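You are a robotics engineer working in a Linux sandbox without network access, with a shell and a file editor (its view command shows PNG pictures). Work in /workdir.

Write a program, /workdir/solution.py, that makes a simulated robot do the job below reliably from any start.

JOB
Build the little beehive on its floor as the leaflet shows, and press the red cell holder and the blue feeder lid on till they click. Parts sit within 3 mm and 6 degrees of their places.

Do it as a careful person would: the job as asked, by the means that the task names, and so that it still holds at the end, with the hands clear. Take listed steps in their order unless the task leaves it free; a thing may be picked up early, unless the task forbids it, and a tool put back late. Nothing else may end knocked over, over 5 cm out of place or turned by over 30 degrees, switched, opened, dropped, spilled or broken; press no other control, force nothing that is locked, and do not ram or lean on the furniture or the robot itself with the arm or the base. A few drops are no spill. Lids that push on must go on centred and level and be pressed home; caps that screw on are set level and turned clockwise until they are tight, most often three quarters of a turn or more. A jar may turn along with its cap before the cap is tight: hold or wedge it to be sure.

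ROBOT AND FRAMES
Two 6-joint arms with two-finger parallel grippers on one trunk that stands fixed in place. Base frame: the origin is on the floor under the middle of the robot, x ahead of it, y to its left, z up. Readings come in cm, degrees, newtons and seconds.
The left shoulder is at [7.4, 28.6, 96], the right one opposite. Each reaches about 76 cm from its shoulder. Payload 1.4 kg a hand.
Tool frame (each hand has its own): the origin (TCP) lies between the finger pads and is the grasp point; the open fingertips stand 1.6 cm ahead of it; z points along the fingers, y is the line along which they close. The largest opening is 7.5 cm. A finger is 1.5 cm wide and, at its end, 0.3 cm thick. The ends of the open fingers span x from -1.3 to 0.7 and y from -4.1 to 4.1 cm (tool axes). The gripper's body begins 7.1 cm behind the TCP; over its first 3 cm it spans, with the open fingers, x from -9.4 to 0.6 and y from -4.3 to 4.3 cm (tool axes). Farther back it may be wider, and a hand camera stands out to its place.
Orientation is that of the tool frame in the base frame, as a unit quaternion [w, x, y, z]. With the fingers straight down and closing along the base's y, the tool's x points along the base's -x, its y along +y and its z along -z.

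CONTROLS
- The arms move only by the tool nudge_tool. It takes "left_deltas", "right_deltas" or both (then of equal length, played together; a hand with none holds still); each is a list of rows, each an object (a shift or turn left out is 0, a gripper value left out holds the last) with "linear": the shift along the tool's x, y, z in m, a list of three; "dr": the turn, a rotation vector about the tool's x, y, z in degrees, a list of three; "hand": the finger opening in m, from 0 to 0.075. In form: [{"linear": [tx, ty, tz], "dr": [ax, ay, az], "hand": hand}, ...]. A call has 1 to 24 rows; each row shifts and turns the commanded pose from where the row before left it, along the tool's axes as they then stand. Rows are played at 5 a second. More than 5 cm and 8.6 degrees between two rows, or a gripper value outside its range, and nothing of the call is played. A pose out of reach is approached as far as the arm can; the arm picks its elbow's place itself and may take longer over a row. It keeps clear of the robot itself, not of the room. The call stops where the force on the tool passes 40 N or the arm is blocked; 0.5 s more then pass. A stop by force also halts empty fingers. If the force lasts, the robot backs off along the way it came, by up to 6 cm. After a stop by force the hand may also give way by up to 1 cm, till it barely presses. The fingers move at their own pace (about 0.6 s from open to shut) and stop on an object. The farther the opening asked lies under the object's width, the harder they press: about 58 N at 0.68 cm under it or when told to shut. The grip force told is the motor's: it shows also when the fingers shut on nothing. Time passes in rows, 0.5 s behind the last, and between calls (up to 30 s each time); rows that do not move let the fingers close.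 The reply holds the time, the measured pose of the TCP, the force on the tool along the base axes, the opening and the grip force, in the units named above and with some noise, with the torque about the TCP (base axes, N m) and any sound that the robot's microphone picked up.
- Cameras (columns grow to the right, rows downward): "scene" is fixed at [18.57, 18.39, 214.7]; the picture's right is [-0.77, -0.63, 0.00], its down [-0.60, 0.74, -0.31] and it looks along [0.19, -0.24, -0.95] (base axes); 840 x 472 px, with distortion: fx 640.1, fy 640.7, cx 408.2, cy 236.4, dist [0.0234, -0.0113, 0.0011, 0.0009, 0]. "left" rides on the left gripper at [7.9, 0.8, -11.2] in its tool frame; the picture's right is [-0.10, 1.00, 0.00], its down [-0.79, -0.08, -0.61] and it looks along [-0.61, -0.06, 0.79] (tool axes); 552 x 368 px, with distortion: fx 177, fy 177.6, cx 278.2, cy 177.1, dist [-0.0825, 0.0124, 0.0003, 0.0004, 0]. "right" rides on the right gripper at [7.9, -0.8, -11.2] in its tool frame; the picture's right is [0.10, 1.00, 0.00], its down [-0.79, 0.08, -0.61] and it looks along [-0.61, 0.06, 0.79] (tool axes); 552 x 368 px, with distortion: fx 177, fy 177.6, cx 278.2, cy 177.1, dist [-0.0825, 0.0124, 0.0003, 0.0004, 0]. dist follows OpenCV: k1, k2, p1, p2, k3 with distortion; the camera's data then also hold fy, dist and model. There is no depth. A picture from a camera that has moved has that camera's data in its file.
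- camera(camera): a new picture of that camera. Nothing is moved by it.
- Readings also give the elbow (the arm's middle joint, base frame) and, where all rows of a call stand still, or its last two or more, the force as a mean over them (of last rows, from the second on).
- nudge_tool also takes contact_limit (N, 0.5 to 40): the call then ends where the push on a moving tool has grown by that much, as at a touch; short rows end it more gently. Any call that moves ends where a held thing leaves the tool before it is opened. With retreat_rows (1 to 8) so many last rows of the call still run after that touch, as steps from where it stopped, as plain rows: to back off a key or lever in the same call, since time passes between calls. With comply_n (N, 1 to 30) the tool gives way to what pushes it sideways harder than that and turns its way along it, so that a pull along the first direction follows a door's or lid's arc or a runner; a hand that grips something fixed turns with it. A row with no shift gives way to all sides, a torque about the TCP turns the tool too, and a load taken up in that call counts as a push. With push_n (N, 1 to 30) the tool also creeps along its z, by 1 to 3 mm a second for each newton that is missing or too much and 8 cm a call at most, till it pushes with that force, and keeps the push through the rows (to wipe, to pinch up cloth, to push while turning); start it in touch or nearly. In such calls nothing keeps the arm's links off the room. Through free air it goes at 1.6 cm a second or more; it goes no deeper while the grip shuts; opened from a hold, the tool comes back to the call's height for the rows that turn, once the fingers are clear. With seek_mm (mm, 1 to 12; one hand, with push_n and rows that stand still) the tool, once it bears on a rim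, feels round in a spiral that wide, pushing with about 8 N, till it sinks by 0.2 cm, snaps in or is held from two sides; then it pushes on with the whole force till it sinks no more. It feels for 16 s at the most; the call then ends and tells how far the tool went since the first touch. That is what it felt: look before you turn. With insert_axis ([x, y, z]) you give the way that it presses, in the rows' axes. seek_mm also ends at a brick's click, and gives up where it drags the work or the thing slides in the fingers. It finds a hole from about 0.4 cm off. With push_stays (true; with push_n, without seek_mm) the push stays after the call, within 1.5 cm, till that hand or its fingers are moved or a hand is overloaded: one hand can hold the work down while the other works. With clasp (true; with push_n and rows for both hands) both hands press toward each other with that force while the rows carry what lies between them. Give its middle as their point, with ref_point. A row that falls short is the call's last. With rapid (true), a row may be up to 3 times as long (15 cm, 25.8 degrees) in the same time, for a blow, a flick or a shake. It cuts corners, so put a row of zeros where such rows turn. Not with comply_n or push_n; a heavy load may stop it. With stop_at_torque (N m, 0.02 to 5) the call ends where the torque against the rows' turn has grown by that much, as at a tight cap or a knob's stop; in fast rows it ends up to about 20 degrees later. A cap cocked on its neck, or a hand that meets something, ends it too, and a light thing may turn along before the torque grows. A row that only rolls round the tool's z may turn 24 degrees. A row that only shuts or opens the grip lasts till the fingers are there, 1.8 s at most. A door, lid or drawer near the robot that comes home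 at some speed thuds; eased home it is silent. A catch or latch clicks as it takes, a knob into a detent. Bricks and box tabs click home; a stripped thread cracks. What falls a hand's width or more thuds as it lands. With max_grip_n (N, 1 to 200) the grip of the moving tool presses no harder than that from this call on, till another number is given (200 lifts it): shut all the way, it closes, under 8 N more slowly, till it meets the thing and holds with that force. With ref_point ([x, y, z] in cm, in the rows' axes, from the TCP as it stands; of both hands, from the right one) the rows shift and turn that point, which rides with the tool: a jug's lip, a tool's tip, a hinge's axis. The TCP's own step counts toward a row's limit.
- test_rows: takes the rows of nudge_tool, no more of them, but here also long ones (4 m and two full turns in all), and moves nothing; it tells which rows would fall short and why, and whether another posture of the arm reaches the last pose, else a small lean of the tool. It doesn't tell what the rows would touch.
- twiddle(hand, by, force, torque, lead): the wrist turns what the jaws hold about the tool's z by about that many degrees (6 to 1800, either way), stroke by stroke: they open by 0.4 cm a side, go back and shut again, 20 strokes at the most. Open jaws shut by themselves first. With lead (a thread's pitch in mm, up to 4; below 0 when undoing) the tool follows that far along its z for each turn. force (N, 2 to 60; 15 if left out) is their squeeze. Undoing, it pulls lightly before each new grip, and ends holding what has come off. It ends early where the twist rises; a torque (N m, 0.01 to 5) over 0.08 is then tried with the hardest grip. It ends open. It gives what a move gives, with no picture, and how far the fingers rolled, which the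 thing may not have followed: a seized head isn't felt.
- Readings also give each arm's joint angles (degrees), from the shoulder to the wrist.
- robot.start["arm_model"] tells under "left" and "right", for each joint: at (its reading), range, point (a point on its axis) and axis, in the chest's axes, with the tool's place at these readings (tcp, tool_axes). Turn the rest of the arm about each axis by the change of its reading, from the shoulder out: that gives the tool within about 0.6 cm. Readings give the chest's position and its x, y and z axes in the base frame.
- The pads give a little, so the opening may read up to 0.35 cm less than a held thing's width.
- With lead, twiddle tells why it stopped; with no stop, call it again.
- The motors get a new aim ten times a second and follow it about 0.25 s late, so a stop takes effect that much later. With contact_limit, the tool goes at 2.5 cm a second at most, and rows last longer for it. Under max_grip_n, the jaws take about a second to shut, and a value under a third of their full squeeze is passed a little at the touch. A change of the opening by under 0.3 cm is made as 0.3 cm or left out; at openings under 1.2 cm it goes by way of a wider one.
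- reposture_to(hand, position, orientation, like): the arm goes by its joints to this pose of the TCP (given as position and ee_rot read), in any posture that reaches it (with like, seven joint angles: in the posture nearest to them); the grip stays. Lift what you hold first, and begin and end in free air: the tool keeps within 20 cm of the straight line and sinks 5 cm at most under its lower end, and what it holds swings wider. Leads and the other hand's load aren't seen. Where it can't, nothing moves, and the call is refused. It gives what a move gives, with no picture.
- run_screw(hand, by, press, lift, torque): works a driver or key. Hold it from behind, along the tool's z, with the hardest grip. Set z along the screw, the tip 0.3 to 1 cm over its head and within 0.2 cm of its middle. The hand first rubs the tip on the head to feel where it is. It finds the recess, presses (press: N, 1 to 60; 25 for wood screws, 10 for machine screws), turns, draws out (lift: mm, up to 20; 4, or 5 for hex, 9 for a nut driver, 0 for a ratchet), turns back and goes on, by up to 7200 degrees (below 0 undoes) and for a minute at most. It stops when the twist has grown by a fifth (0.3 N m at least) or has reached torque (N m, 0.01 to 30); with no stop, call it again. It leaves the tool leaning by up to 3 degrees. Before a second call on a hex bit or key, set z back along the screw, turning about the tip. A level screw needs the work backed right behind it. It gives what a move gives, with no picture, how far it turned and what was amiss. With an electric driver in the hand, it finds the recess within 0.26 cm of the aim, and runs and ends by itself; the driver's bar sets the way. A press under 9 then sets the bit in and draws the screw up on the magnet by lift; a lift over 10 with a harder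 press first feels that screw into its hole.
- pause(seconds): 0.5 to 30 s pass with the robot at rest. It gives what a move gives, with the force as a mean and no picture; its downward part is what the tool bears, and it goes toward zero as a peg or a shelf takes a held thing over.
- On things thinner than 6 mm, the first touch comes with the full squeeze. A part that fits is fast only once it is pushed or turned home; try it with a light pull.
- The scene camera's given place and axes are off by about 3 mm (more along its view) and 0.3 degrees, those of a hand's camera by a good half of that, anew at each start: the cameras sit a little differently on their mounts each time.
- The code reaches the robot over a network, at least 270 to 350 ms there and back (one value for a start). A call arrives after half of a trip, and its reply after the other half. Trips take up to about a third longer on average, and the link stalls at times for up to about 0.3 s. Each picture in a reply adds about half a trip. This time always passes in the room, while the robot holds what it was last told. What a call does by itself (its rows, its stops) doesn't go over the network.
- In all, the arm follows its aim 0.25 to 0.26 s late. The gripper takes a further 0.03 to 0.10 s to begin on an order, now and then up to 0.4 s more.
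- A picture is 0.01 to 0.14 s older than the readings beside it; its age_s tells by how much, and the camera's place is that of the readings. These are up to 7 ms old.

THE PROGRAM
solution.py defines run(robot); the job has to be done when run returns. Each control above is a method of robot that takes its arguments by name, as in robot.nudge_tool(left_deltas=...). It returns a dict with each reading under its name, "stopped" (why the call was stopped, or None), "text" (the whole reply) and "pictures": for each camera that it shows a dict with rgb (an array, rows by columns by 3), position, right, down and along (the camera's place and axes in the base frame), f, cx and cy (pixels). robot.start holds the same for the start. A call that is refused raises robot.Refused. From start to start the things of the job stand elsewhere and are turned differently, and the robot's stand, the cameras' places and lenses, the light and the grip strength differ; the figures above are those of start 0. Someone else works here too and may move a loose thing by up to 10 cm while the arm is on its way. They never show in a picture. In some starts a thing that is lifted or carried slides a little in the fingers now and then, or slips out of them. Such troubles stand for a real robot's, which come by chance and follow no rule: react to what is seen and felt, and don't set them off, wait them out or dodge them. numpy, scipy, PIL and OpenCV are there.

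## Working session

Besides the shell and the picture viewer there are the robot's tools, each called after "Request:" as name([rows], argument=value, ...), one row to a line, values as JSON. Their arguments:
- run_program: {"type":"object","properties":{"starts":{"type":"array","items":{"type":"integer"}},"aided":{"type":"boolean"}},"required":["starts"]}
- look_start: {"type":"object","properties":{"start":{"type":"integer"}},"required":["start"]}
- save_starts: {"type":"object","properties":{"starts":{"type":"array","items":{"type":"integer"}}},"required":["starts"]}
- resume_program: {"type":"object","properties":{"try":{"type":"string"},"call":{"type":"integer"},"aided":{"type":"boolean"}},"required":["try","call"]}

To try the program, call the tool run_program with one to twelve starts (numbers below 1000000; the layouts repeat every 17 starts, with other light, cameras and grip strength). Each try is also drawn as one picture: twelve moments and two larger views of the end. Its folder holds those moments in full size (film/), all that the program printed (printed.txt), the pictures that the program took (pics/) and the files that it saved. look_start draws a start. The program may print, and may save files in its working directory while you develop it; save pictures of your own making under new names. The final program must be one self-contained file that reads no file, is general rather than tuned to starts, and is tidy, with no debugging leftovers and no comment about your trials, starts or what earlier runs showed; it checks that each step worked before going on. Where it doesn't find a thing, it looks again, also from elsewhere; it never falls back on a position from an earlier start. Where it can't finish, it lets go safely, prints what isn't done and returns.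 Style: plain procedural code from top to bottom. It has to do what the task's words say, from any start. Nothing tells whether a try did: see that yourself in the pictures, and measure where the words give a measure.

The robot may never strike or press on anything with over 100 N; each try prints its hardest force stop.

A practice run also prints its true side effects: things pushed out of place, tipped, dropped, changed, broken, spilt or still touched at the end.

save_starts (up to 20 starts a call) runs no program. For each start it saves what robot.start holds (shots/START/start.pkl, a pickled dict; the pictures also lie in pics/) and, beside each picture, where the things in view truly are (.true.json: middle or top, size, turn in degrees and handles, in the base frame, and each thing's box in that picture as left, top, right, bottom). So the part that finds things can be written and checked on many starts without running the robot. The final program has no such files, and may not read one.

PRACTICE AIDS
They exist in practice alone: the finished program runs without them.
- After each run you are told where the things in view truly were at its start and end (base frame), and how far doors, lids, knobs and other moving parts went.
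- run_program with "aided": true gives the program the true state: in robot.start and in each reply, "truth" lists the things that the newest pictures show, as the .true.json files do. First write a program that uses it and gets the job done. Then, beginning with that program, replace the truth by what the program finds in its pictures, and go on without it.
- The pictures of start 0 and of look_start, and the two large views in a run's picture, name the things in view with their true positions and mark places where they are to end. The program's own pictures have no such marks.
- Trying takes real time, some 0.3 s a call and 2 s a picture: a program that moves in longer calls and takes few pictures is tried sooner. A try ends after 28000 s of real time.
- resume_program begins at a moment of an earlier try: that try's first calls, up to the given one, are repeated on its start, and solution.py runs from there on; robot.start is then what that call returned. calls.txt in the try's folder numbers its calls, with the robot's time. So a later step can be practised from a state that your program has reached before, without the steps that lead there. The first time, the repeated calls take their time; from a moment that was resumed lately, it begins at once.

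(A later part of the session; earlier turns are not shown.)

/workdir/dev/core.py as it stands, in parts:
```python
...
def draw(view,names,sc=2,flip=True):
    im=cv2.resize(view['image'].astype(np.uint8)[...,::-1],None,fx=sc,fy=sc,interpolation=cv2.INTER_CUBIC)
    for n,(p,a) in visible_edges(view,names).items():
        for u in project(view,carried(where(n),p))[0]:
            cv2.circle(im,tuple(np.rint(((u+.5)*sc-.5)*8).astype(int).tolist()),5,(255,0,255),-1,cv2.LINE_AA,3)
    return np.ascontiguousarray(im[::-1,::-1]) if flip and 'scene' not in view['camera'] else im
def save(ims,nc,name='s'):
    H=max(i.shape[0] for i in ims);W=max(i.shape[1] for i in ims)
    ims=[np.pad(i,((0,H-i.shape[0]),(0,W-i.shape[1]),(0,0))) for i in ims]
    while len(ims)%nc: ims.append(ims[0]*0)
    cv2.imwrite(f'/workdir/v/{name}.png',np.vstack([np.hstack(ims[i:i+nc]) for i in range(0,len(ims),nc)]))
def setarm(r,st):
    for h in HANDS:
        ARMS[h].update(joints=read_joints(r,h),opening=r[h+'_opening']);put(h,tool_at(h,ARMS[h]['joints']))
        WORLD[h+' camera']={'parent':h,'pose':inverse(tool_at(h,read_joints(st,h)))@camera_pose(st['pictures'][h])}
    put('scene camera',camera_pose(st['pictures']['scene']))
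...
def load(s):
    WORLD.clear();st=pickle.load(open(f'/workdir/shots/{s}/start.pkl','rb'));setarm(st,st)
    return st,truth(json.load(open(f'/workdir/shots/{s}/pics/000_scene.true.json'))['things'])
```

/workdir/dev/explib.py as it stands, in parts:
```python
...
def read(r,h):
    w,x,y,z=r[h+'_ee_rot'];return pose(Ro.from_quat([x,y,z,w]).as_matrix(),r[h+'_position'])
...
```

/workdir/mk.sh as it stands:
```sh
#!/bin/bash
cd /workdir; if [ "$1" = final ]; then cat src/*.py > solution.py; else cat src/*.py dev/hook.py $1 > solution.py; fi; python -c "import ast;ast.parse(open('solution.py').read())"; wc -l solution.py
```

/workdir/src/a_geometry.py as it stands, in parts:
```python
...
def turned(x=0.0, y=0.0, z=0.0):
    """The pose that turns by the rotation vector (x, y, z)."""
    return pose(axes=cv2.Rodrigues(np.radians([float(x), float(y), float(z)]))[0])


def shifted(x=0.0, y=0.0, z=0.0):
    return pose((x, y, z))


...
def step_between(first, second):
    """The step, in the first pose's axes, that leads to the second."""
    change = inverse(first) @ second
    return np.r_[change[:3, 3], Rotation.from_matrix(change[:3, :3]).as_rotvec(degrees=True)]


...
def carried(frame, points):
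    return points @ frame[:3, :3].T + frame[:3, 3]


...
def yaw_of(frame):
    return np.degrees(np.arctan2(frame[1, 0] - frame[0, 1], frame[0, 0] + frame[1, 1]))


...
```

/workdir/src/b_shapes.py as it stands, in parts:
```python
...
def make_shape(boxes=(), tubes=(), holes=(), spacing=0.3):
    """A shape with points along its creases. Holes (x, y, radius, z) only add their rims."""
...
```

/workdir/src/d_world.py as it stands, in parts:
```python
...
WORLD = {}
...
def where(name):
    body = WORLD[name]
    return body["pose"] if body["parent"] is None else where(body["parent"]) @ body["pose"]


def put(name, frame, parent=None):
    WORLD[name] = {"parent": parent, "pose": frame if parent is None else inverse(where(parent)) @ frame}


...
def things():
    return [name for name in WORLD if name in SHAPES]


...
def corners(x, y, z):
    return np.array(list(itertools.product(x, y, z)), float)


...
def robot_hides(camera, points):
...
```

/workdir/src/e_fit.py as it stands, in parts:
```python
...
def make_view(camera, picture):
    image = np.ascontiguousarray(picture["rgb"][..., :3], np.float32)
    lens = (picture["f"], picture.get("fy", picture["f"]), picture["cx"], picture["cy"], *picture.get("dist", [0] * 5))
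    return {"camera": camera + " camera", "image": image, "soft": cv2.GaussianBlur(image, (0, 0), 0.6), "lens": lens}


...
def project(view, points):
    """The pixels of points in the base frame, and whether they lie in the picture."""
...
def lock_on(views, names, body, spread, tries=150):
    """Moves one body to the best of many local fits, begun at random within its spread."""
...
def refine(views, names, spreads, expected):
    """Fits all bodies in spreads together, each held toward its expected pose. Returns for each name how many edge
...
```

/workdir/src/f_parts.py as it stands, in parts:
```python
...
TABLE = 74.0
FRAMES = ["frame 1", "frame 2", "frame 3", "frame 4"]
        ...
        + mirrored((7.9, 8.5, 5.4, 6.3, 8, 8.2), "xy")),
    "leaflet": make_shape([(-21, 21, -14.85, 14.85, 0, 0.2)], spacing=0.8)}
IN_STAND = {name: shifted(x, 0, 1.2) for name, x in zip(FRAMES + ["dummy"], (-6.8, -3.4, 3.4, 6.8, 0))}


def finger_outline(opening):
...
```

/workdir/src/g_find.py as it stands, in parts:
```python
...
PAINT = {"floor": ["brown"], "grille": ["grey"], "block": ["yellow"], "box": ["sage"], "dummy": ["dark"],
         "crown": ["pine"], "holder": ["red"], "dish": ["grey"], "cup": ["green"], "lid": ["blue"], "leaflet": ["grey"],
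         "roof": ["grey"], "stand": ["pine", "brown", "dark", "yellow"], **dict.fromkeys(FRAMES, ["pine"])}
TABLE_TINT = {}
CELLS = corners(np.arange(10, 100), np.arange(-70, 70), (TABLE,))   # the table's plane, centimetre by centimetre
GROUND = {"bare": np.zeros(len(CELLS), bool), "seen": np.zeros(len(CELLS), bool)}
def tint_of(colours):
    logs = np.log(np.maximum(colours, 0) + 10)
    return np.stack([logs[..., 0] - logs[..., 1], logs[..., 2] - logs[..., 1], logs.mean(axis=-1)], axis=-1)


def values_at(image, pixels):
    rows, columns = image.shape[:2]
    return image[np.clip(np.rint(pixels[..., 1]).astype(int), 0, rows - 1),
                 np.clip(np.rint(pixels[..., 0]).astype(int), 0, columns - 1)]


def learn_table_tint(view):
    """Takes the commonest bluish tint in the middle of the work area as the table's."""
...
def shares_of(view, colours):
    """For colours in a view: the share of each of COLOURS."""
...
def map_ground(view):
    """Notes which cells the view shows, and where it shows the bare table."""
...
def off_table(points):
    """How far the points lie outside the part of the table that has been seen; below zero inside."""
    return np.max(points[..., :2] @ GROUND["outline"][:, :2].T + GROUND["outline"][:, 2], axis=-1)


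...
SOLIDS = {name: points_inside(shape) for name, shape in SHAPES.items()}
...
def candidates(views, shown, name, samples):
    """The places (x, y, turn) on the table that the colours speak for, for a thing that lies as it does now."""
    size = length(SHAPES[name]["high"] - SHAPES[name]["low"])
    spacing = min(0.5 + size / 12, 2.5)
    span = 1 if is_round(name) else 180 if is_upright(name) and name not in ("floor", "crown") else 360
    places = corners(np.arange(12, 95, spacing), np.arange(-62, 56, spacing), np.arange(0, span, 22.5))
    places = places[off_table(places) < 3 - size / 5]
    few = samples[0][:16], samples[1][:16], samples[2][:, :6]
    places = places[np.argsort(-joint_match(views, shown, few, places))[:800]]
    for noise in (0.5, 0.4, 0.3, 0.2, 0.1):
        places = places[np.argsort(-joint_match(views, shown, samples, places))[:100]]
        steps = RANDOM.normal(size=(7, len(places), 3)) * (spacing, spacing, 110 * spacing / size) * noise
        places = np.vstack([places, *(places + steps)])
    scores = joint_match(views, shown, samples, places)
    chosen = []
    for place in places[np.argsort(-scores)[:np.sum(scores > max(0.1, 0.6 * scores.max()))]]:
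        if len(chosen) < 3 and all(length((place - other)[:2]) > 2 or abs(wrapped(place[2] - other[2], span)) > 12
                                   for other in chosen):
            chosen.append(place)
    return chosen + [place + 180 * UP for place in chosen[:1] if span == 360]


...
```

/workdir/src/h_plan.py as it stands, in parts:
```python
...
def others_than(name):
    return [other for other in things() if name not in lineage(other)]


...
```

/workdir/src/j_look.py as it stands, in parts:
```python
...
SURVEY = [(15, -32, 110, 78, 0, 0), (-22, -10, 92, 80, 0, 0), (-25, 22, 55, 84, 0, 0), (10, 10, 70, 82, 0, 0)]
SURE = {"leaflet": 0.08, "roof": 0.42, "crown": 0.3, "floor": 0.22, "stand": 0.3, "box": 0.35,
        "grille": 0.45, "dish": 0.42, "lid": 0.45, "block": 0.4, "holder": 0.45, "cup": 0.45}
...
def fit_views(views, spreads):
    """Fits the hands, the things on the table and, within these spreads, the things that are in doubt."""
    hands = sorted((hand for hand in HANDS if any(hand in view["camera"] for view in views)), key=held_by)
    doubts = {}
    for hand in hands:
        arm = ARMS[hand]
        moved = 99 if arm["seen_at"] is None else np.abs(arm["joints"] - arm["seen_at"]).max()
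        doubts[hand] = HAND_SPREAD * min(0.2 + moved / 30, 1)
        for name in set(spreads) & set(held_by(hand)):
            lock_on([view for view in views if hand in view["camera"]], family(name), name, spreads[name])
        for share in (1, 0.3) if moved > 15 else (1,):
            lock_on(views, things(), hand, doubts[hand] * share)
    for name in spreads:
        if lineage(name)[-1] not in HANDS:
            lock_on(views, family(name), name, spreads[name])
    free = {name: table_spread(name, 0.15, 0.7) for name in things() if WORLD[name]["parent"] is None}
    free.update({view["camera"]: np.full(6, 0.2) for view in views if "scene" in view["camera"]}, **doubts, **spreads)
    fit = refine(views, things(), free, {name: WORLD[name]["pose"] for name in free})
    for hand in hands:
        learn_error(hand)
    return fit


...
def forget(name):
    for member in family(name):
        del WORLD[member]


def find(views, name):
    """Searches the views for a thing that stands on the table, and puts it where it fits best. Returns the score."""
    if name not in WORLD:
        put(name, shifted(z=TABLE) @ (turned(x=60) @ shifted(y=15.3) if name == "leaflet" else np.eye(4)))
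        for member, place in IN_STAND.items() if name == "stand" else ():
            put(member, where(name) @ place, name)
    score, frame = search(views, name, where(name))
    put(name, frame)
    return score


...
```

View /workdir/v/s.png

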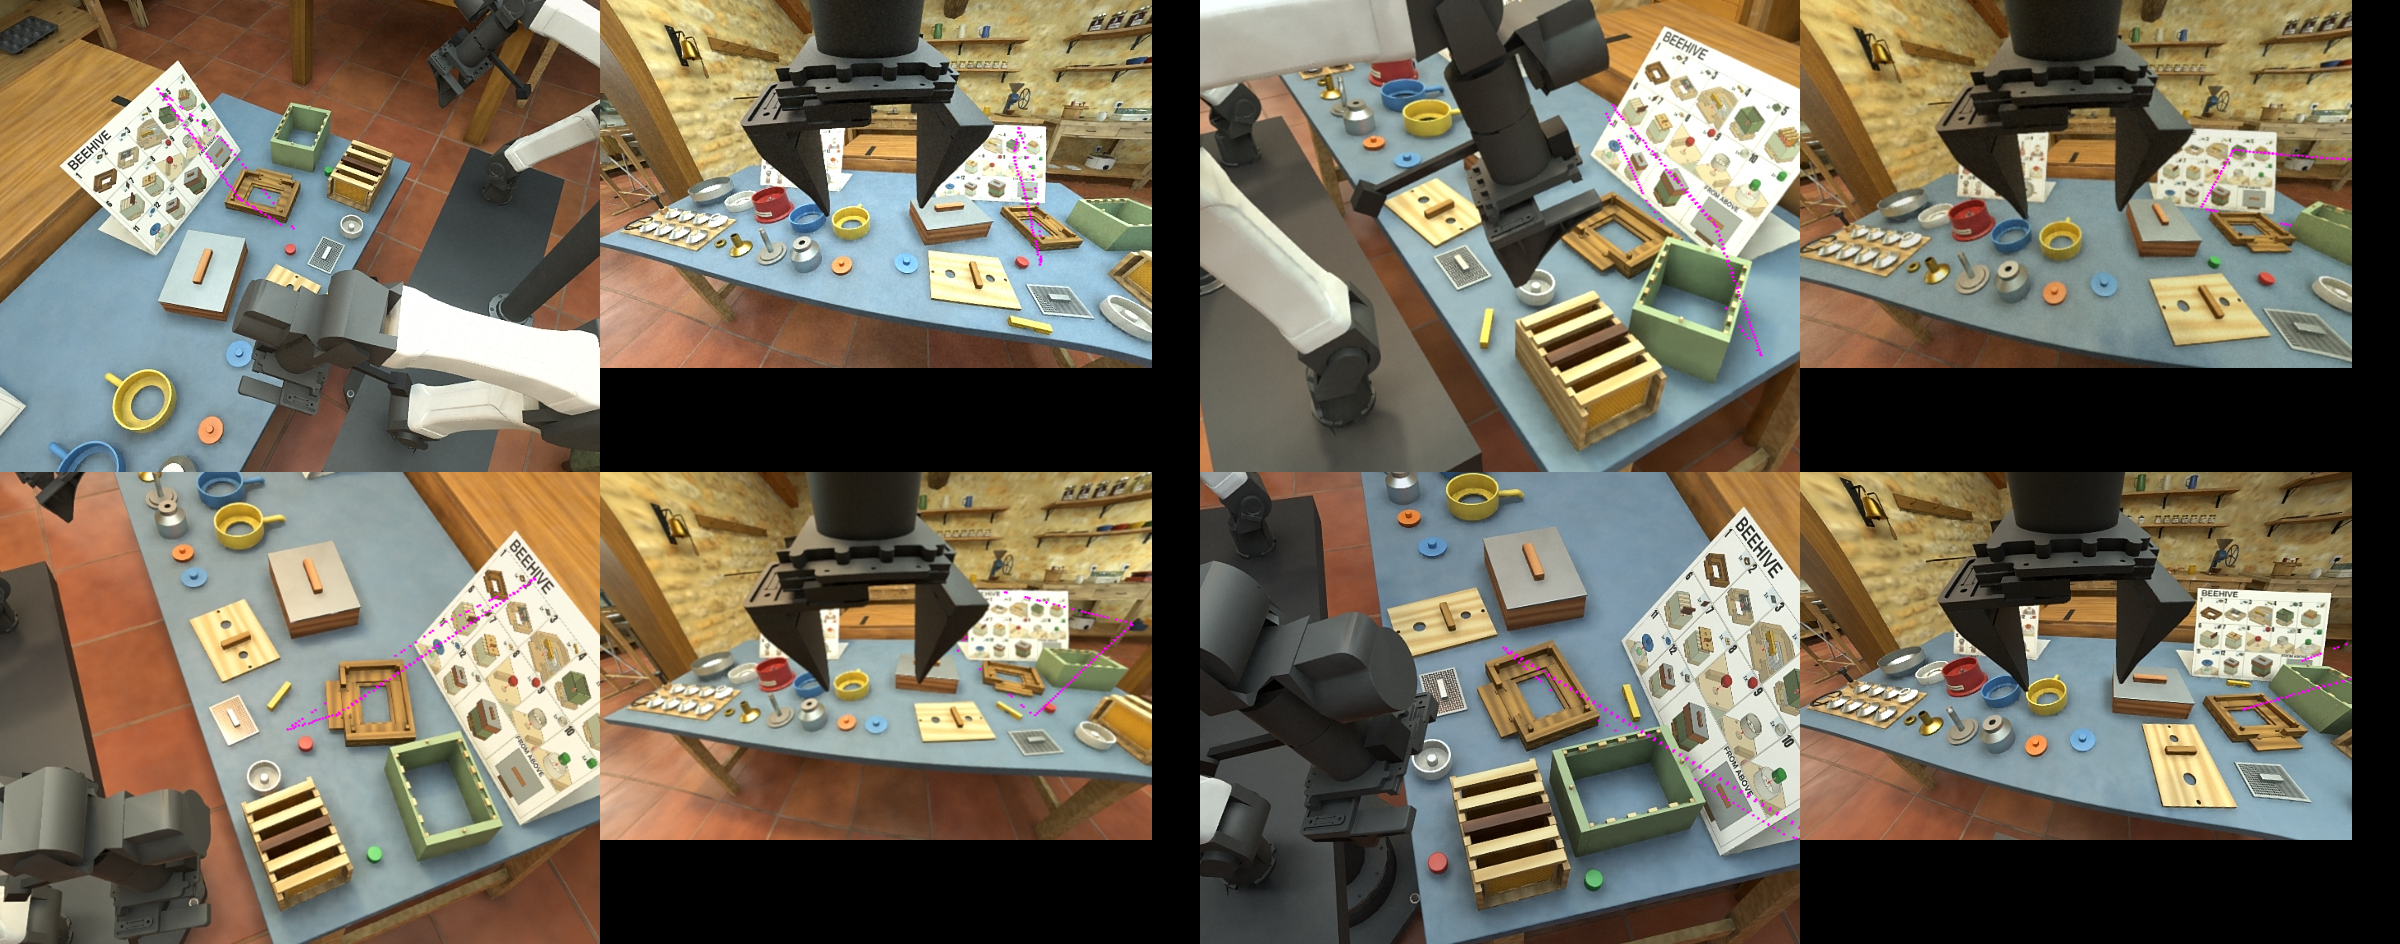

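```bash
cd /workdir; export OMP_NUM_THREADS=1 OPENBLAS_NUM_THREADS=1
python - <<'E'
s=open('src/f_parts.py').read()
s=s.replace('''    "leaflet": make_shape([(-21, 21, -14.85, 14.85, 0, 0.2)], spacing=0.8)}''','''    "leaflet": make_shape([(-21, 21, 0, 14, 0, 0.1)], spacing=0.8),
    "sheet": make_shape([(-21, 21, 0, 29.7, 0, 0.2)], spacing=0.8)}''')
s=s.replace('''IN_STAND = {name: shifted(x, 0, 1.2) for name, x in zip(FRAMES + ["dummy"], (-6.8, -3.4, 3.4, 6.8, 0))}
''','''IN_STAND = {name: shifted(x, 0, 1.2) for name, x in zip(FRAMES + ["dummy"], (-6.8, -3.4, 3.4, 6.8, 0))}
COMES_WITH = {"stand": IN_STAND, "leaflet": {"sheet": shifted(z=0.4) @ turned(x=60)}}
''')
open('src/f_parts.py','w').write(s)
s=open('src/g_find.py').read()
s=s.replace('''"leaflet": ["grey"],
         "roof": ["grey"],''','''"roof": ["grey"],
         "leaflet": ["grey"], "sheet": ["grey"],''')
s=s.replace('''    places = corners(np.arange(12, 95, spacing), np.arange(-62, 56, spacing), np.arange(0, span, 22.5))
    places = places[off_table(places) < 3 - size / 5]
''','''    if name == "leaflet":
        places = corners(np.arange(50, 100, spacing), np.arange(-40, 25, spacing), (-100, -90, -80))
    else:
        places = corners(np.arange(12, 95, spacing), np.arange(-62, 56, spacing), np.arange(0, span, 22.5))
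        places = places[off_table(places) < 3 - size / 5]
''')
open('src/g_find.py','w').write(s)
s=open('src/j_look.py').read()
s=s.replace('''        put(name, shifted(z=TABLE) @ (turned(x=60) @ shifted(y=15.3) if name == "leaflet" else np.eye(4)))
        for member, place in IN_STAND.items() if name == "stand" else ():''','''        put(name, shifted(z=TABLE))
        for member, place in COMES_WITH.get(name, {}).items():''')
open('src/j_look.py','w').write(s)
E
cat > dev/t.py <<'E'
from core import *
ims=[]
for s in (1,2,4,5,8,9,10,11,12,13,14,15):
    _,T=load(s);st,log=pickle.load(open(f'runs/008_start{s}/log.pkl','rb'));r,P=log[1];setarm(r,st)
    V=[make_view(c,P[c]) for c in P]
    for v in V: learn_table_tint(v)
    GROUND['bare'][:]=0;map_ground(V[2]);sc0=find(V[2:],'leaflet');Q=where('leaflet');WORLD.update({k:v for k,v in pickle.load(open(f'dev/w{s}.pkl','rb')).items() if k!='leaflet'})
    forget('leaflet');sc=find(V,'leaflet');Q1=where('leaflet');print(s,round(sc0,2),Q[:2,3],round(yaw_of(Q)),round(sc,2),Q1[:2,3],round(yaw_of(Q1)),T['floor'][:2,3],end=' ')
    sp=np.array([.5,.5,.5,2,.01,.01]);lock_on(V,['sheet'],'sheet',sp);print(refine(V,['sheet'],{'sheet':sp},{'sheet':WORLD['sheet']['pose']})['sheet'],step_between(COMES_WITH['leaflet']['sheet'],WORLD['sheet']['pose'])[:4])
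    ims.append(draw(V[2],['leaflet','sheet'],1)[:,100:700]);ims.append(draw(V[1],['leaflet','sheet'],1))
save(ims[:8],4)
E
python dev/t.py
```

```text
1 0.11 [55.55 10.12] -72 0.16 [77.31  6.96] -87 [61.89 -8.93] (np.int64(239), np.float64(0.5941422594142259)) [ 0.56  0.14  0.4  -4.32]
2 0.29 [ 72.15 -11.11] -88 0.25 [ 71.75 -11.29] -87 [58.4  -7.72] (np.int64(251), np.float64(0.7848605577689243)) [ 0.34  0.26  0.71 -0.63]
4 0.2 [73.15 -6.94] -93 0.13 [70.05 -1.15] -110 [ 61.09 -13.07] (np.int64(204), np.float64(0.38235294117647056)) [ 0.01  0.16 -0.09  0.35]
5 0.46 [66.86 -7.03] -93 0.36 [67.05 -7.19] -93 [48.09 -5.37] (np.int64(229), np.float64(0.8034934497816594)) [ 0.14  0.09  0.4  -2.25]
8 0.45 [ 82.37 -16.68] -91 0.31 [ 82.6 -16.6] -91 [68.52 -6.29] (np.int64(271), np.float64(0.8708487084870848)) [ 0.2   0.24  1.2  -0.97]
9 0.2 [ 68.68 -16.87] -89 0.11 [ 68.62 -16.86] -89 [49.78 -5.64] (np.int64(345), np.float64(0.744927536231884)) [0.17 0.26 0.61 0.23]
10 0.19 [69.46 -8.76] -83 0.19 [68.85 -4.5 ] -84 [53.41 -2.56] (np.int64(208), np.float64(0.8846153846153846)) [ 0.    0.14  0.42 -1.75]
11 0.26 [81.5  -8.87] -95 0.22 [81.63 -8.92] -95 [ 64.3 -16.2] (np.int64(250), np.float64(0.724)) [ 0.16  0.42  0.98 -2.04]
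12 0.32 [75.64 -7.04] -90 0.2 [75.63 -7.16] -90 [59.  -7.5] (np.int64(235), np.float64(0.6893617021276596)) [ 0.09  0.28  0.09 -0.08]
13 0.34 [ 66.52 -14.63] -91 0.21 [ 66.58 -14.88] -93 [ 45.11 -11.76] (np.int64(202), np.float64(0.6287128712871287)) [0.   0.03 0.02 0.03]
14 0.07 [68.44 -6.23] -89 0.11 [66.75  5.9 ] -89 [ 53.1 -10.8] (np.int64(246), np.float64(0.556910569105691)) [0.69 0.26 1.31 1.5 ]
15 0.27 [83.1  -6.25] -93 0.24 [83.28 -6.33] -93 [ 62.75 -13.9 ] (np.int64(218), np.float64(0.7477064220183486)) [-0.18  0.45  0.15  0.18]
```

View /workdir/v/s.png

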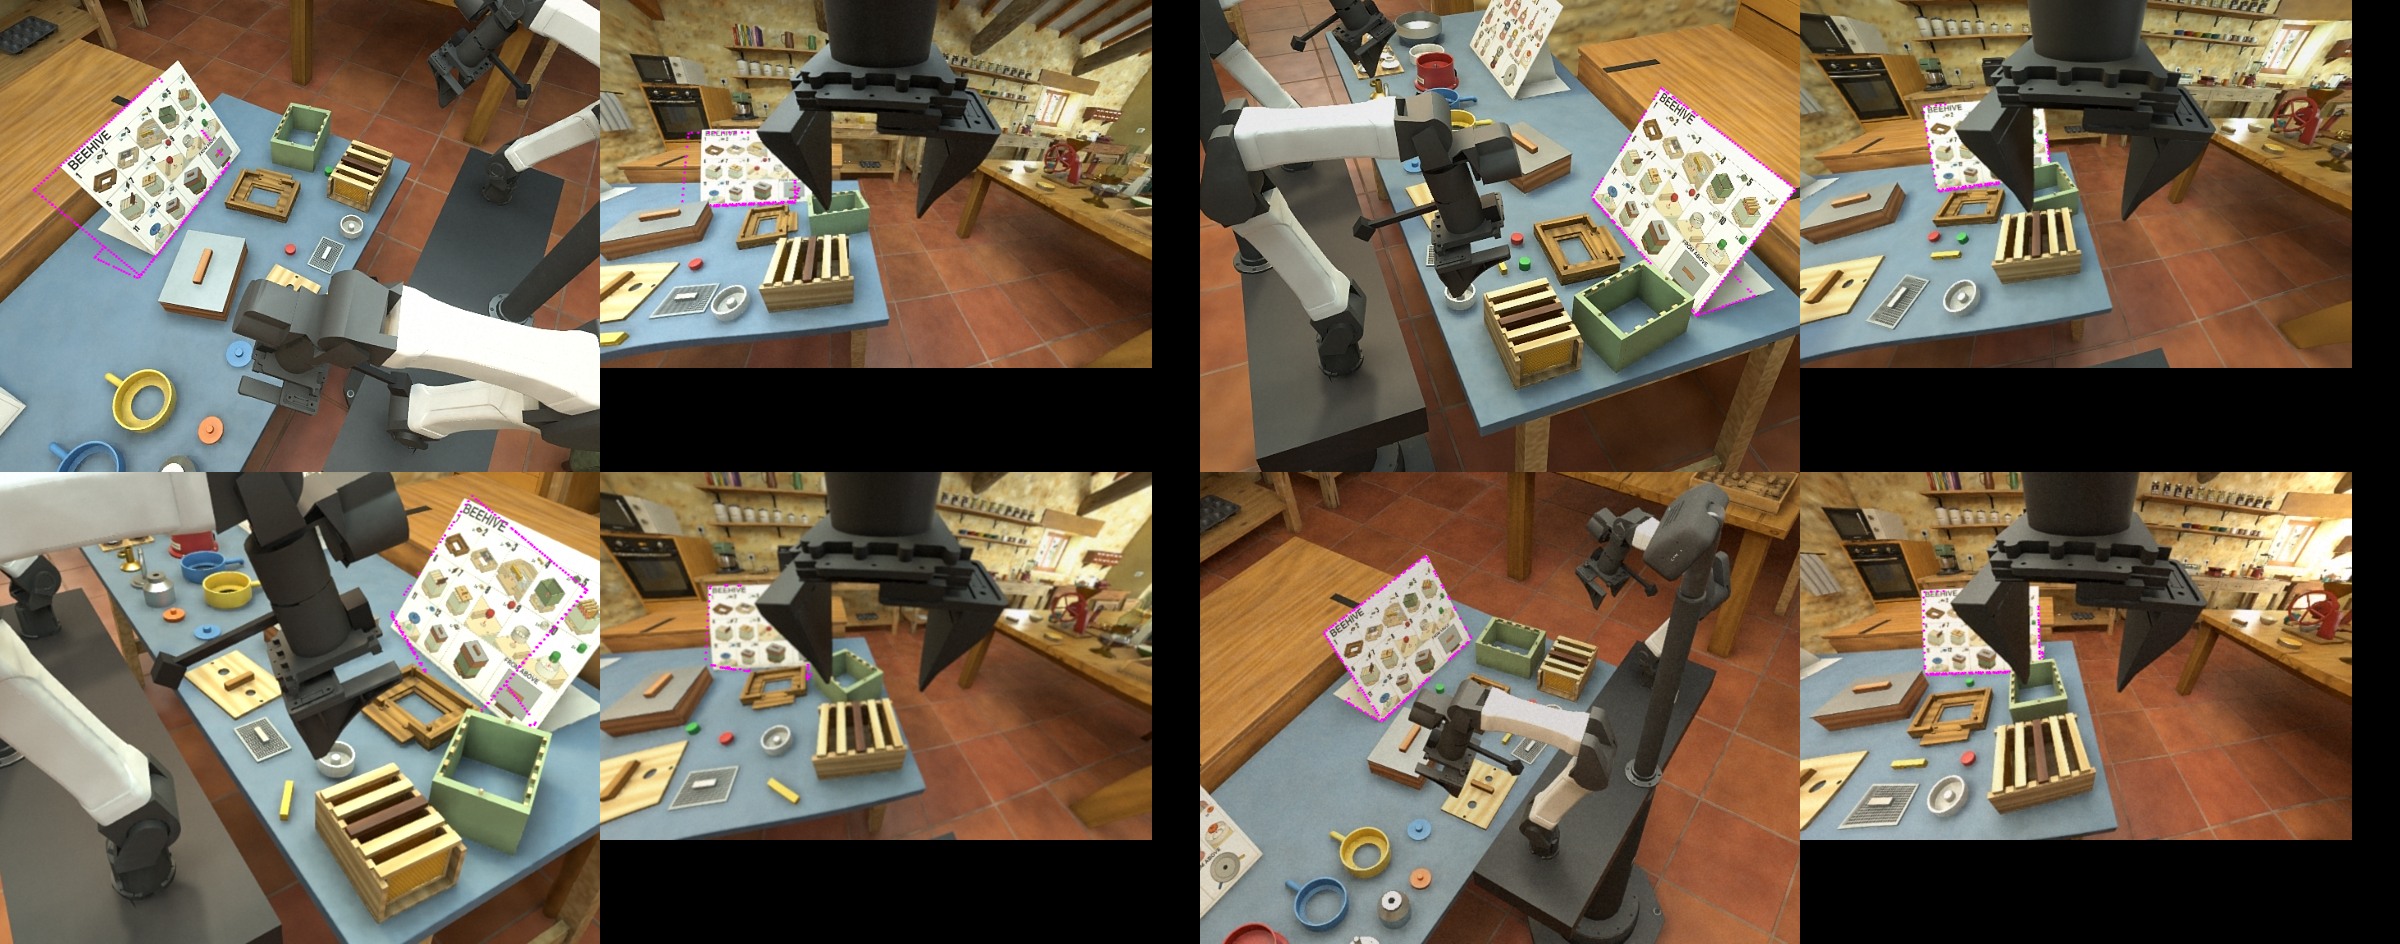

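```bash
cd /workdir; export OMP_NUM_THREADS=1 OPENBLAS_NUM_THREADS=1
sed -i 's/"sheet": shifted(z=0.4) @ turned(x=60)/"sheet": shifted(z=0.8) @ turned(x=59)/' src/f_parts.py
cat > dev/t.py <<'E'
from core import *
L={1:(77.3,.5,-87),2:(72,-11.2,-88),5:(67,-7.1,-93),8:(82.5,-16.6,-91),9:(68.6,-16.9,-89),11:(81.5,-8.9,-95),12:(75.6,-7.1,-90),13:(66.5,-14.7,-92),15:(83.2,-6.3,-93)}
for s,(x,y,a) in L.items():
    _,T=load(s);st,log=pickle.load(open(f'runs/008_start{s}/log.pkl','rb'));r,P=log[1];setarm(r,st)
    V=[make_view(c,P[c]) for c in P];put('sheet',shifted(x,y,74)@turned(z=a)@COMES_WITH['leaflet']['sheet'])
    for v in V[::2]:
        learn_table_tint(v);p=carried(where('sheet'),SOLIDS['sheet']);px,ins=project(v,p);ins&=~robot_hides(v['camera'],p);c=values_at(v['soft'],px[ins]);t=tint_of(c)-TABLE_TINT[v['camera']]
        k=t[:,2]>np.median(t[:,2]);print(s,v['camera'][:3],np.median(c[k],0).round(),np.median(t[k],0),shares_of(v,c).mean(0)[:4],end=' | ')
    print()
E
python dev/t.py
```

```text
1 lef [253. 254. 251.] [ 0.21 -0.11  0.26] [0.02 0.44 0.32 0.09] | 1 sce [244. 249. 235.] [ 0.19 -0.14  0.45] [0.   0.42 0.37 0.06] | 
2 lef [250. 249. 236.] [ 0.17 -0.08  0.38] [0.   0.59 0.24 0.06] | 2 sce [249. 249. 238.] [ 0.15 -0.06  0.45] [0.   0.69 0.18 0.04] | 
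5 lef [249. 243. 222.] [ 0.13 -0.1   0.33] [0.01 0.59 0.24 0.05] | 5 sce [212. 206. 193.] [ 0.13 -0.08  0.3 ] [0.01 0.7  0.14 0.04] | 
8 lef [254. 254. 235.] [ 0.14 -0.08  0.36] [0.   0.6  0.18 0.06] | 8 sce [253. 246. 222.] [ 0.1  -0.08  0.36] [0.01 0.74 0.11 0.04] | 
9 lef [239. 241. 221.] [ 0.16 -0.14  0.4 ] [0.   0.42 0.31 0.1 ] | 9 sce [229. 233. 221.] [ 0.16 -0.14  0.48] [0.   0.56 0.27 0.04] | 
11 lef [209. 207. 201.] [ 0.16 -0.1   0.34] [0.03 0.57 0.19 0.07] | 11 sce [237. 236. 218.] [ 0.16 -0.14  0.43] [0.   0.59 0.26 0.04] | 
12 lef [240. 236. 218.] [ 0.17 -0.15  0.39] [0.07 0.42 0.32 0.07] | 12 sce [228. 235. 226.] [ 0.16 -0.13  0.48] [0.01 0.59 0.25 0.04] | 
13 lef [255. 254. 249.] [ 0.12 -0.03  0.26] [0.08 0.59 0.13 0.06] | 13 sce [254. 250. 240.] [ 0.13 -0.04  0.3 ] [0.02 0.72 0.14 0.03] | 
15 lef [224. 219. 198.] [ 0.16 -0.14  0.46] [0.   0.51 0.37 0.03] | 15 sce [233. 225. 201.] [ 0.16 -0.14  0.43] [0.01 0.5  0.3  0.06] | 
```

```bash
cd /workdir; export OMP_NUM_THREADS=1 OPENBLAS_NUM_THREADS=1
sed -i 's/"leaflet": \["grey"\], "sheet": \["grey"\],/"leaflet": ["grey"], "sheet": ["grey", "pine"],/' src/g_find.py
python - <<'E'
s=open('src/j_look.py').read()
s=s.replace('''    doubts = {}
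''','''    names, doubts = others_than("leaflet"), {}
''').replace("lock_on(views, things(), hand,","lock_on(views, names, hand,").replace('for name in things() if WORLD[name]["parent"] is None}','for name in names if WORLD[name]["parent"] is None}').replace("refine(views, things(), free","refine(views, names, free")
s=s.replace('"leaflet": 0.08','"leaflet": 0.2')
open('src/j_look.py','w').write(s)
E
./mk.sh; time python dev/mock.py 5 2>&1 | tail; grep -v creep /tmp/trace.txt | head -75 | cut -c1-200
```

```text
1607 solution.py
[]
not done: crown
not done: holder
187 297.1999999999956
[1 4s] travel left True [ 15. -25. 110.  75.   0.   0.] err [ 0.11 -1.06  0.72 -0.52 -0.05  0.32]
[2 7s] travel right True [-15. -25. 110.  75.   0.   0.] err [-0.22 -1.13  0.78 -0.1   0.07 -0.44]
[5 7s] find leaflet 1 0.61 [66.55 -6.92 74.  ] -93
[5 7s] find roof 1 0.47 [50.32 20.25 74.  ] -171
[5 7s] find crown 1 0.52 [30.59 19.4  74.  ] -85
[5 7s] find floor 1 0.08 [90.46 35.71 74.  ] 42
[5 7s] find stand 1 0.08 [44.97 50.05 74.  ] 133
[5 7s] find box 1 0.00 [ 0.  0. 74.] 0
[5 7s] look 0.2s all 0.66 l:0.21,1.4 r:0.44,1.0
[5 7s] find floor 3 0.30 [47.93 -5.43 74.  ] -85
[5 7s] find stand 3 0.35 [ 31.08 -29.23  74.  ] 97
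[5 7s] find box 3 0.49 [ 50.06 -27.72  74.  ] 8
[5 7s] find grille 3 0.63 [27.12  0.08 74.  ] 87
[5 7s] find dish 3 0.54 [ 27.01 -12.56  74.  ] 22
[5 7s] find lid 3 0.59 [37.24 36.38 74.  ] -7
[5 7s] find block 3 0.46 [33.94 -0.92 74.  ] 91
[5 7s] find holder 3 0.67 [ 34.23 -13.59  74.  ] 3
[5 7s] find cup 3 0.64 [60.88 -4.94 74.  ] -22
[8 14s] friction [ 0.04  0.15 -0.1   0.04 -0.01 -0.01] [0.07 0.33 0.23 0.15 0.12 0.16]
[11 19s] friction [ 0.    0.21 -0.15  0.08 -0.07 -0.04] [0.07 0.33 0.23 0.15 0.12 0.16]
[11 19s] site [47.93 -5.43 74.  ] -84.71548956418867 []
[11 19s] plan grille ('right', '0.3 pitch 15 open 3.4')
[12 22s] travel left True [ 15. -32. 110.  78.   0.   0.] err [-0.1  -0.03 -0.25  0.17 -0.15 -0.2 ]
[13 27s] travel right True [ 54.  26. 111.  29.  -6. -31.] err [ 0.05  0.39 -0.19 -0.06 -0.12 -0.13]
[14 27s] look 0.3s all 0.38 r:0.40,1.1 | grille n186 s0.41 c120,0.03 d0.92,8.0
[16 29s] look 0.3s all 0.39 r:0.31,0.7 | grille n171 s0.26 c108,0.04 d0.11,0.9
[18 34s] grip right 0 1.0 0
[23 41s] look 0.3s all 0.37 r:0.78,0.8 | grille n134 s0.32 c85,0.03 d0.13,1.1
[23 41s] === pick grille True
[24 45s] travel right True [ 29.  52.  64.  57. -11. -63.] err [-0.    0.48  0.28 -0.27 -0.12 -0.17]
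[26 53s] travel left True [-62.  20. 139. -35. -20.  71.] err [ 0.02  0.36 -0.13  0.01 -0.02 -0.06]
[28 53s] look 1.1s all 0.23 l:0.47,0.8 r:0.09,0.4 | grille n280 s0.19 c155,0.04 d0.25,0.5 MISS [ 0.05  0.19  4.42  0.37  0.39 -0.62]
[33 59s] look 1.1s all 0.23 l:0.91,2.3 r:0.76,0.7 | grille n280 s0.13 c165,0.03 d0.01,0.1 MISS [-0.7   0.15  3.11  0.96  0.73 -0.33]
[36 62s] look 1.1s all 0.22 l:0.64,1.3 r:0.51,1.2 | grille n279 s0.14 c160,0.03 d0.06,0.1 MISS [0.04 0.42 1.48 1.03 1.59 0.46]
[39 64s] look 1.1s all 0.22 l:0.82,1.8 r:0.80,0.9 | grille n272 s0.13 c162,0.03 d0.02,0.1 MISS [-0.64 -0.14  1.45  1.    0.28 -0.4 ]
[46 71s] look 1.1s all 0.24 l:0.45,1.6 r:0.37,0.5 | grille n48 s0.12 c125,0.03 d0.01,0.1 MISS [ 0.32 -0.2  -0.62  1.92  0.14  0.63]
[46 71s] === seat_part grille True
[47 73s] bear 0 0 [47.96 -5.72 76.75]
[48 75s] grip right 3.2 3.2 0
[53 80s] look 1.1s all 0.22 l:0.19,1.3 r:0.66,0.7 | grille n106 s0.25 c191,0.04 d0.02,1.3 MISS [ 0.01  0.08 -0.72  1.81  0.37 -0.89]
[53 80s] === build_in grille True
[53 80s] plan box ('right', '0.1 pitch 8 open 3.5999999999999996')
[55 89s] travel left True [ 15. -32. 110.  78.   0.   0.] err [-0.01 -0.03 -0.25  0.17  0.   -0.2 ]
[56 94s] travel right True [10. 43. 69. 59.  2.  4.] err [-0.01  0.52  0.19 -0.22 -0.12 -0.18]
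[57 94s] look 0.5s all 0.31 r:0.51,1.1 | box n938 s0.29 c107,0.02 d0.43,1.2
[59 96s] look 0.4s all 0.30 r:0.11,0.6 | box n964 s0.28 c106,0.02 d0.12,0.8
[62 102s] grip right 0 1.2 0
[66 107s] look 0.4s all 0.31 r:0.38,0.6 | box n832 s0.31 c106,0.02 d0.11,0.8
[66 107s] === pick box True
[67 113s] travel right True [ 35.  39.  70.  66.  -4. -58.] err [ 0.    0.19  0.02 -0.25 -0.12 -0.16]
[68 118s] travel left True [-11.  43.  71.  38.  49. -23.] err [-0.02  0.36 -0.21 -0.07  0.05 -0.14]
[70 118s] look 1.2s all 0.27 l:0.79,0.7 r:0.31,1.4 | box n1340 s0.26 c216,0.02 d0.07,1.6 MISS [ 0.36  0.09  3.86  0.29  0.47 -0.9 ]
[73 121s] look 1.1s all 0.24 l:0.43,0.9 r:0.24,0.9 | box n1372 s0.24 c206,0.02 d0.05,0.4 MISS [0.18 0.04 2.02 2.   1.22 0.35]
[76 123s] look 1.1s all 0.26 l:0.44,1.1 r:0.45,0.8 | box n1371 s0.24 c208,0.02 d0.03,0.9 MISS [ 0.29  0.24  1.88  0.4   1.37 -0.08]
[87 136s] look 1.1s all 0.26 l:0.95,1.3 r:0.56,1.3 | box n1215 s0.26 c195,0.01 d0.06,0.2 MISS [ 0.34 -0.3  -0.35  0.09 -0.9  -1.62]
[87 136s] === seat_part box True
[88 138s] bear 0 0 [41.96 -6.02 84.8 ]
[89 140s] grip right 3.4000000000000004 3.4000000000000004 0
[94 145s] look 1.1s all 0.24 l:0.50,1.4 r:0.36,0.3 | box n1513 s0.23 c208,0.01 d0.18,0.6 MISS [ 0.26  0.08 -0.42 -0.03 -0.27 -0.23]
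[94 145s] === build_in box True
[94 145s] plan frame 1 ('right', '1.5 pitch 22 open 4.0')
[95 151s] travel left True [ 15. -32. 110.  78.   0.   0.] err [-0.01 -0.03  0.02  0.17 -0.15 -0.  ]
[96 156s] travel right True [-16.  -8. 135.  32.  -7. -20.] err [-0.09  0.15  0.27 -0.19 -0.22 -0.12]
[97 156s] look 0.4s all 0.32 r:0.33,2.2 | frame 1 n125 s0.41 c108,0.31 d0.05,1.8
[100 160s] look 0.5s all 0.32 r:0.74,1.1 | frame 1 n127 s0.35 c105,0.31 d0.03,0.4
[102 165s] grip right 0 1.6 0
[109 177s] look 0.5s all 0.33 r:0.74,0.9 | frame 1 n127 s0.45 c118,0.19 d0.33,2.8
[109 177s] === pick frame 1 True
[110 181s] travel right True [24. 32. 66. 61.  9. 19.] err [ 0.    0.49  0.32 -0.29 -0.12 -0.17]
[111 186s] travel left True [-26.  17. 113.  -7.  41.  28.] err [-0.02  0.37  0.03 -0.05  0.05  0.06]
[113 186s] look 1.2s all 0.25 l:0.35,1.3 r:0.50,0.7 | frame 1 n436 s0.20 c233,0.11 d0.27,2.5 MISS [-0.34  0.11  9.55 -2.11  0.34  1.04] | box n1342 s0.24 c208,0.04 d0.00,0.0
[118 192s] look 1.2s all 0.24 l:0.81,0.8 r:0.80,1.2 | frame 1 n437 s0.17 c232,0.11 d0.03,1.3 MISS [ 0.89 -0.01  9.41 -2.03 -1.17  0.45] | box n1335 s0.23 c205,0.04 d0.01,0.1
[123 200s] look 1.2s all 0.25 l:0.54,1.1 r:0.73,1.4 | frame 1 n360 s0.22 c218,0.07 d0.05,1.0 MISS [-0.67  0.59  2.12  0.02  0.63  0.94] | box n1274 s0.29 c189,0.05 d0.01,0.1
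[126 202s] look 1.2s all 0.27 l:0.96,0.9 r:0.72,1.6 | frame 1 n267 s0.26 c192,0.08 d0.08,0.9 MISS [-0.67  0.4   1.68 -1.4   0.7   1.63] | box n1245 s0.30 c190,0.05 d0.06,0.0
[133 210s] look 1.2s all 0.26 l:0.84,0.6 r:0.46,0.6 | frame 1 n202 s0.20 c144,0.08 d0.04,0.3 MISS [ 0.32 -0.04 -0.57 -0.15  0.6  -0.03] | box n1223 s0.26 c177,0.05 d0.02,0.1
real	0m55.939s
user	0m55.094s
sys	0m1.238s
```

Request:
run_program(starts=[3,5,13,0], aided=true)

```text
start 3: the program ran to its end; ended at 3559 s after 1948 calls; force stops 50, the hardest at 79 N; side effects: none; picture: runs/009_start3/film.png
truly, at the start (base frame, cm): hive floor middle [49.0, -6.6, 75.9], turned -100.0 degrees; floor grille middle [27.0, 2.4, 74.8], turned 169.0 degrees; entrance block middle [37.0, 2.1, 74.8], turned -94.0 degrees; brood box middle [50.5, -31.7, 78.9], turned 74.0 degrees; comb frame middle [31.7, -20.5, 79.0], turned -85.0 degrees; comb frame middle [32.0, -23.9, 79.0], turned -85.0 degrees; comb frame middle [32.6, -30.7, 79.0], turned -85.0 degrees; comb frame middle [32.9, -34.0, 79.0], turned -85.0 degrees; dummy board middle [32.3, -27.3, 79.0], turned -85.0 degrees; crown board middle [31.6, 17.7, 75.2], turned -92.0 degrees; feeder dish middle [24.4, -8.9, 75.5], turned -137.0 degrees; feeder cup middle [51.7, 10.5, 74.9], turned -137.0 degrees; hive roof middle [50.4, 25.4, 77.9], turned -1.0 degrees; queen cell holder middle [32.1, -9.6, 75.0], turned 164.0 degrees; feeder lid middle [32.4, 35.4, 74.9], turned 58.0 degrees; frame stand middle [32.3, -27.3, 78.1], turned -85.0 degrees
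truly, at the end (base frame, cm): hive floor middle [42.4, -7.8, 75.9], turned -57.0 degrees; floor grille middle [43.6, -7.0, 75.6], turned -57.0 degrees; brood box middle [39.7, -9.4, 81.9], turned 141.0 degrees; comb frame middle [48.2, -35.5, 77.8], turned -32.0 degrees; comb frame middle [37.5, -11.3, 77.2], turned 36.0 degrees; comb frame middle [42.7, -11.6, 83.4], turned -39.0 degrees; comb frame middle [44.5, -13.2, 82.2], turned -38.0 degrees; dummy board middle [37.4, -9.7, 79.3], turned 38.0 degrees; crown board middle [30.8, 17.0, 75.2], turned -91.0 degrees; feeder dish middle [24.4, -8.9, 75.5], turned -137.0 degrees; feeder cup middle [51.7, 10.5, 74.9], turned -137.0 degrees; hive roof middle [30.2, 17.6, 78.7], turned -91.0 degrees; queen cell holder middle [28.9, -11.2, 75.0], turned 145.0 degrees; feeder lid middle [34.2, 33.8, 74.9], turned 60.0 degrees; frame stand middle [31.9, -27.7, 78.1], turned -83.0 degrees
not done: frame 3
not done: frame 4
not done: dummy
not done: crown
not done: holder
not done: dish
not done: cup
not done: lid
not done: roof
cpu 291

start 5: the program ran to its end; ended at 1106 s after 555 calls; force stops 2, the hardest at 50 N; side effects: hive rack is still touched; picture: runs/009_start5/film.png
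truly, at the start (base frame, cm): hive floor middle [46.6, -5.5, 75.9], turned -85.0 degrees; floor grille middle [27.0, -0.1, 74.8], turned -93.0 degrees; entrance block middle [34.0, -0.9, 74.8], turned -89.0 degrees; brood box middle [50.2, -27.8, 78.9], turned 9.0 degrees; comb frame middle [30.5, -22.7, 79.0], turned -83.0 degrees; comb frame middle [30.9, -26.1, 79.0], turned -83.0 degrees; comb frame middle [31.8, -32.8, 79.0], turned -83.0 degrees; comb frame middle [32.2, -36.2, 79.0], turned -83.0 degrees; dummy board middle [31.3, -29.5, 79.0], turned -83.0 degrees; crown board middle [30.5, 19.5, 75.2], turned -85.0 degrees; feeder dish middle [27.1, -12.6, 75.5], turned 97.0 degrees; feeder cup middle [60.8, -4.8, 74.9], turned -37.0 degrees; hive roof middle [53.2, 18.3, 77.9], turned -81.0 degrees; queen cell holder middle [34.3, -13.6, 75.0], turned -72.0 degrees; feeder lid middle [37.3, 36.5, 74.9], turned 89.0 degrees; frame stand middle [31.3, -29.5, 78.1], turned -83.0 degrees
truly, at the end (base frame, cm): hive floor middle [55.2, 0.7, 75.9], turned -80.0 degrees; floor grille middle [56.6, 0.9, 75.6], turned -80.0 degrees; entrance block middle [49.4, -0.8, 76.2], turned 74.0 degrees; brood box middle [37.2, -4.6, 78.9], turned -118.0 degrees; comb frame middle [21.6, -12.7, 79.0], turned -40.0 degrees; comb frame middle [24.0, -14.8, 79.0], turned -38.0 degrees; comb frame middle [29.1, -18.8, 79.0], turned -40.0 degrees; comb frame middle [31.7, -20.9, 79.0], turned -40.0 degrees; dummy board middle [26.2, -17.0, 79.0], turned -40.0 degrees; crown board middle [29.6, 19.8, 75.2], turned -90.0 degrees; feeder dish middle [20.4, -7.0, 75.5], turned -176.0 degrees; feeder cup middle [65.4, -4.0, 74.9], turned -49.0 degrees; hive roof middle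 [45.0, 19.6, 77.9], turned -96.0 degrees; queen cell holder middle [49.9, -7.3, 75.0], turned -135.0 degrees; feeder lid middle [37.3, 36.5, 74.9], turned 89.0 degrees; frame stand middle [26.6, -17.0, 78.1], turned -40.0 degrees
not done: block
not done: box
not done: frame 1
not done: frame 2
not done: frame 3
not done: frame 4
not done: dummy
not done: crown
not done: holder
not done: dish
not done: cup
not done: lid
not done: roof
cpu 78

start 13: the program ran to its end; ended at 255 s after 143 calls; force stops 0; side effects: none; picture: runs/009_start13/film.png
truly, at the start (base frame, cm): hive floor middle [46.6, -11.6, 75.9], turned 96.0 degrees; floor grille middle [26.5, 0.4, 74.8], turned 99.0 degrees; entrance block middle [45.4, 6.7, 74.8], turned -106.0 degrees; brood box middle [53.9, -38.1, 78.9], turned 90.0 degrees; comb frame middle [35.2, -29.1, 79.0], turned -95.0 degrees; comb frame middle [35.0, -32.5, 79.0], turned -95.0 degrees; comb frame middle [34.4, -39.3, 79.0], turned -95.0 degrees; comb frame middle [34.2, -42.7, 79.0], turned -95.0 degrees; dummy board middle [34.7, -35.9, 79.0], turned -95.0 degrees; crown board middle [30.2, 17.4, 75.2], turned -101.0 degrees; feeder dish middle [28.6, -18.1, 75.5], turned 129.0 degrees; feeder cup middle [45.9, -24.6, 74.9], turned -103.0 degrees; hive roof middle [59.8, 23.4, 77.9], turned -176.0 degrees; queen cell holder middle [59.9, -20.2, 75.0], turned -121.0 degrees; feeder lid middle [54.4, 8.1, 74.9], turned -128.0 degrees; frame stand middle [34.7, -35.9, 78.1], turned -95.0 degrees
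truly, at the end (base frame, cm): hive floor middle [46.6, -11.6, 75.9], turned 96.0 degrees; floor grille middle [45.0, -11.7, 75.6], turned 96.0 degrees; entrance block middle [45.4, 6.7, 74.8], turned -106.0 degrees; brood box middle [53.9, -38.1, 78.9], turned 90.0 degrees; comb frame middle [35.2, -29.1, 79.0], turned -95.0 degrees; comb frame middle [35.0, -32.5, 79.0], turned -95.0 degrees; comb frame middle [34.4, -39.3, 79.0], turned -95.0 degrees; comb frame middle [34.2, -42.7, 79.0], turned -95.0 degrees; dummy board middle [34.7, -35.9, 79.0], turned -95.0 degrees; crown board middle [30.2, 17.4, 75.2], turned -101.0 degrees; feeder dish middle [28.6, -18.1, 75.5], turned 129.0 degrees; feeder cup middle [38.9, 7.4, 74.9], turned -40.0 degrees; hive roof middle [59.8, 23.4, 77.9], turned -176.0 degrees; queen cell holder middle [59.9, -20.2, 75.0], turned -121.0 degrees; feeder lid middle [54.4, 8.1, 74.9], turned -128.0 degrees; frame stand middle [34.7, -35.9, 78.1], turned -95.0 degrees
(build_in(robot, name) for _ in range(2)):
               ~~~~~~~~^^^^^^^^^^^^^
  File "solution.py", line 1568, in g
    r = f(*a, **k); after(r, *a, **k); return r
  File "solution.py", line 1500, in build_in
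    plan = plan_grasp(name, where(carrier) @ part["seat"])
  File "solution.py", line 1568, in g
    r = f(*a, **k); after(r, *a, **k); return r
  File "solution.py", line 915, in plan_grasp
    part, ends = PARTS[name], (where(name), goal)
                               ~~~~~^^^^^^
  File "solution.py", line 277, in where
    body = WORLD[name]
           ~~~~~^^^^^^
KeyError: 'block'

cpu 41

start 0: the program ran to its end; ended at 2361 s after 1374 calls; force stops 2, the hardest at 63 N; side effects: none; picture: runs/009_start0/film.png
truly, at the start (base frame, cm): hive floor middle [57.9, -14.2, 75.9], turned -86.0 degrees; floor grille middle [37.2, -5.5, 74.8], turned -95.0 degrees; entrance block middle [44.3, -15.2, 74.8], turned 51.0 degrees; brood box middle [64.3, -39.0, 78.9], turned 119.0 degrees; comb frame middle [40.5, -32.5, 79.0], turned -92.0 degrees; comb frame middle [40.4, -35.9, 79.0], turned -92.0 degrees; comb frame middle [40.1, -42.7, 79.0], turned -92.0 degrees; comb frame middle [40.0, -46.1, 79.0], turned -92.0 degrees; dummy board middle [40.3, -39.3, 79.0], turned -92.0 degrees; crown board middle [40.6, 11.2, 75.2], turned -85.0 degrees; feeder dish middle [36.3, -18.6, 75.5], turned -104.0 degrees; feeder cup middle [48.9, -26.9, 74.9], turned -166.0 degrees; hive roof middle [61.8, 12.2, 77.9], turned -170.0 degrees; queen cell holder middle [43.9, -23.3, 75.0], turned -117.0 degrees; feeder lid middle [52.8, 28.3, 74.9], turned -175.0 degrees; frame stand middle [40.3, -39.3, 78.1], turned -92.0 degrees
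truly, at the end (base frame, cm): hive floor middle [42.0, -12.2, 75.9], turned 2.0 degrees; floor grille middle [36.7, 29.8, 74.8], turned -25.0 degrees; brood box middle [41.9, -10.6, 81.9], turned -178.0 degrees; comb frame middle [38.9, -10.7, 82.1], turned 3.0 degrees; comb frame middle [41.9, -10.6, 82.1], turned 3.0 degrees; comb frame middle [44.9, -10.4, 82.1], turned 3.0 degrees; comb frame middle [47.9, -10.3, 82.1], turned 3.0 degrees; dummy board middle [35.9, -10.8, 82.1], turned 2.0 degrees; crown board middle [37.6, -25.3, 80.0], turned 92.0 degrees; feeder cup middle [57.0, -41.7, 74.9], turned 71.0 degrees; hive roof middle [61.8, 12.2, 77.9], turned -170.0 degrees; queen cell holder middle [37.4, -21.4, 82.9], turned 135.0 degrees; frame stand middle [40.3, -40.8, 78.1], turned -87.0 degrees; bowl hood middle [41.3, 47.4, 77.4], turned -89.0 degrees; float middle [41.7, 37.5, 75.2], turned -112.0 degrees; cream spout middle [56.4, 39.0, 76.2], turned -90.0 degrees
not done: grille
not done: dummy
not done: crown
not done: holder
not done: dish
not done: cup
not done: lid
not done: roof
cpu 239
```

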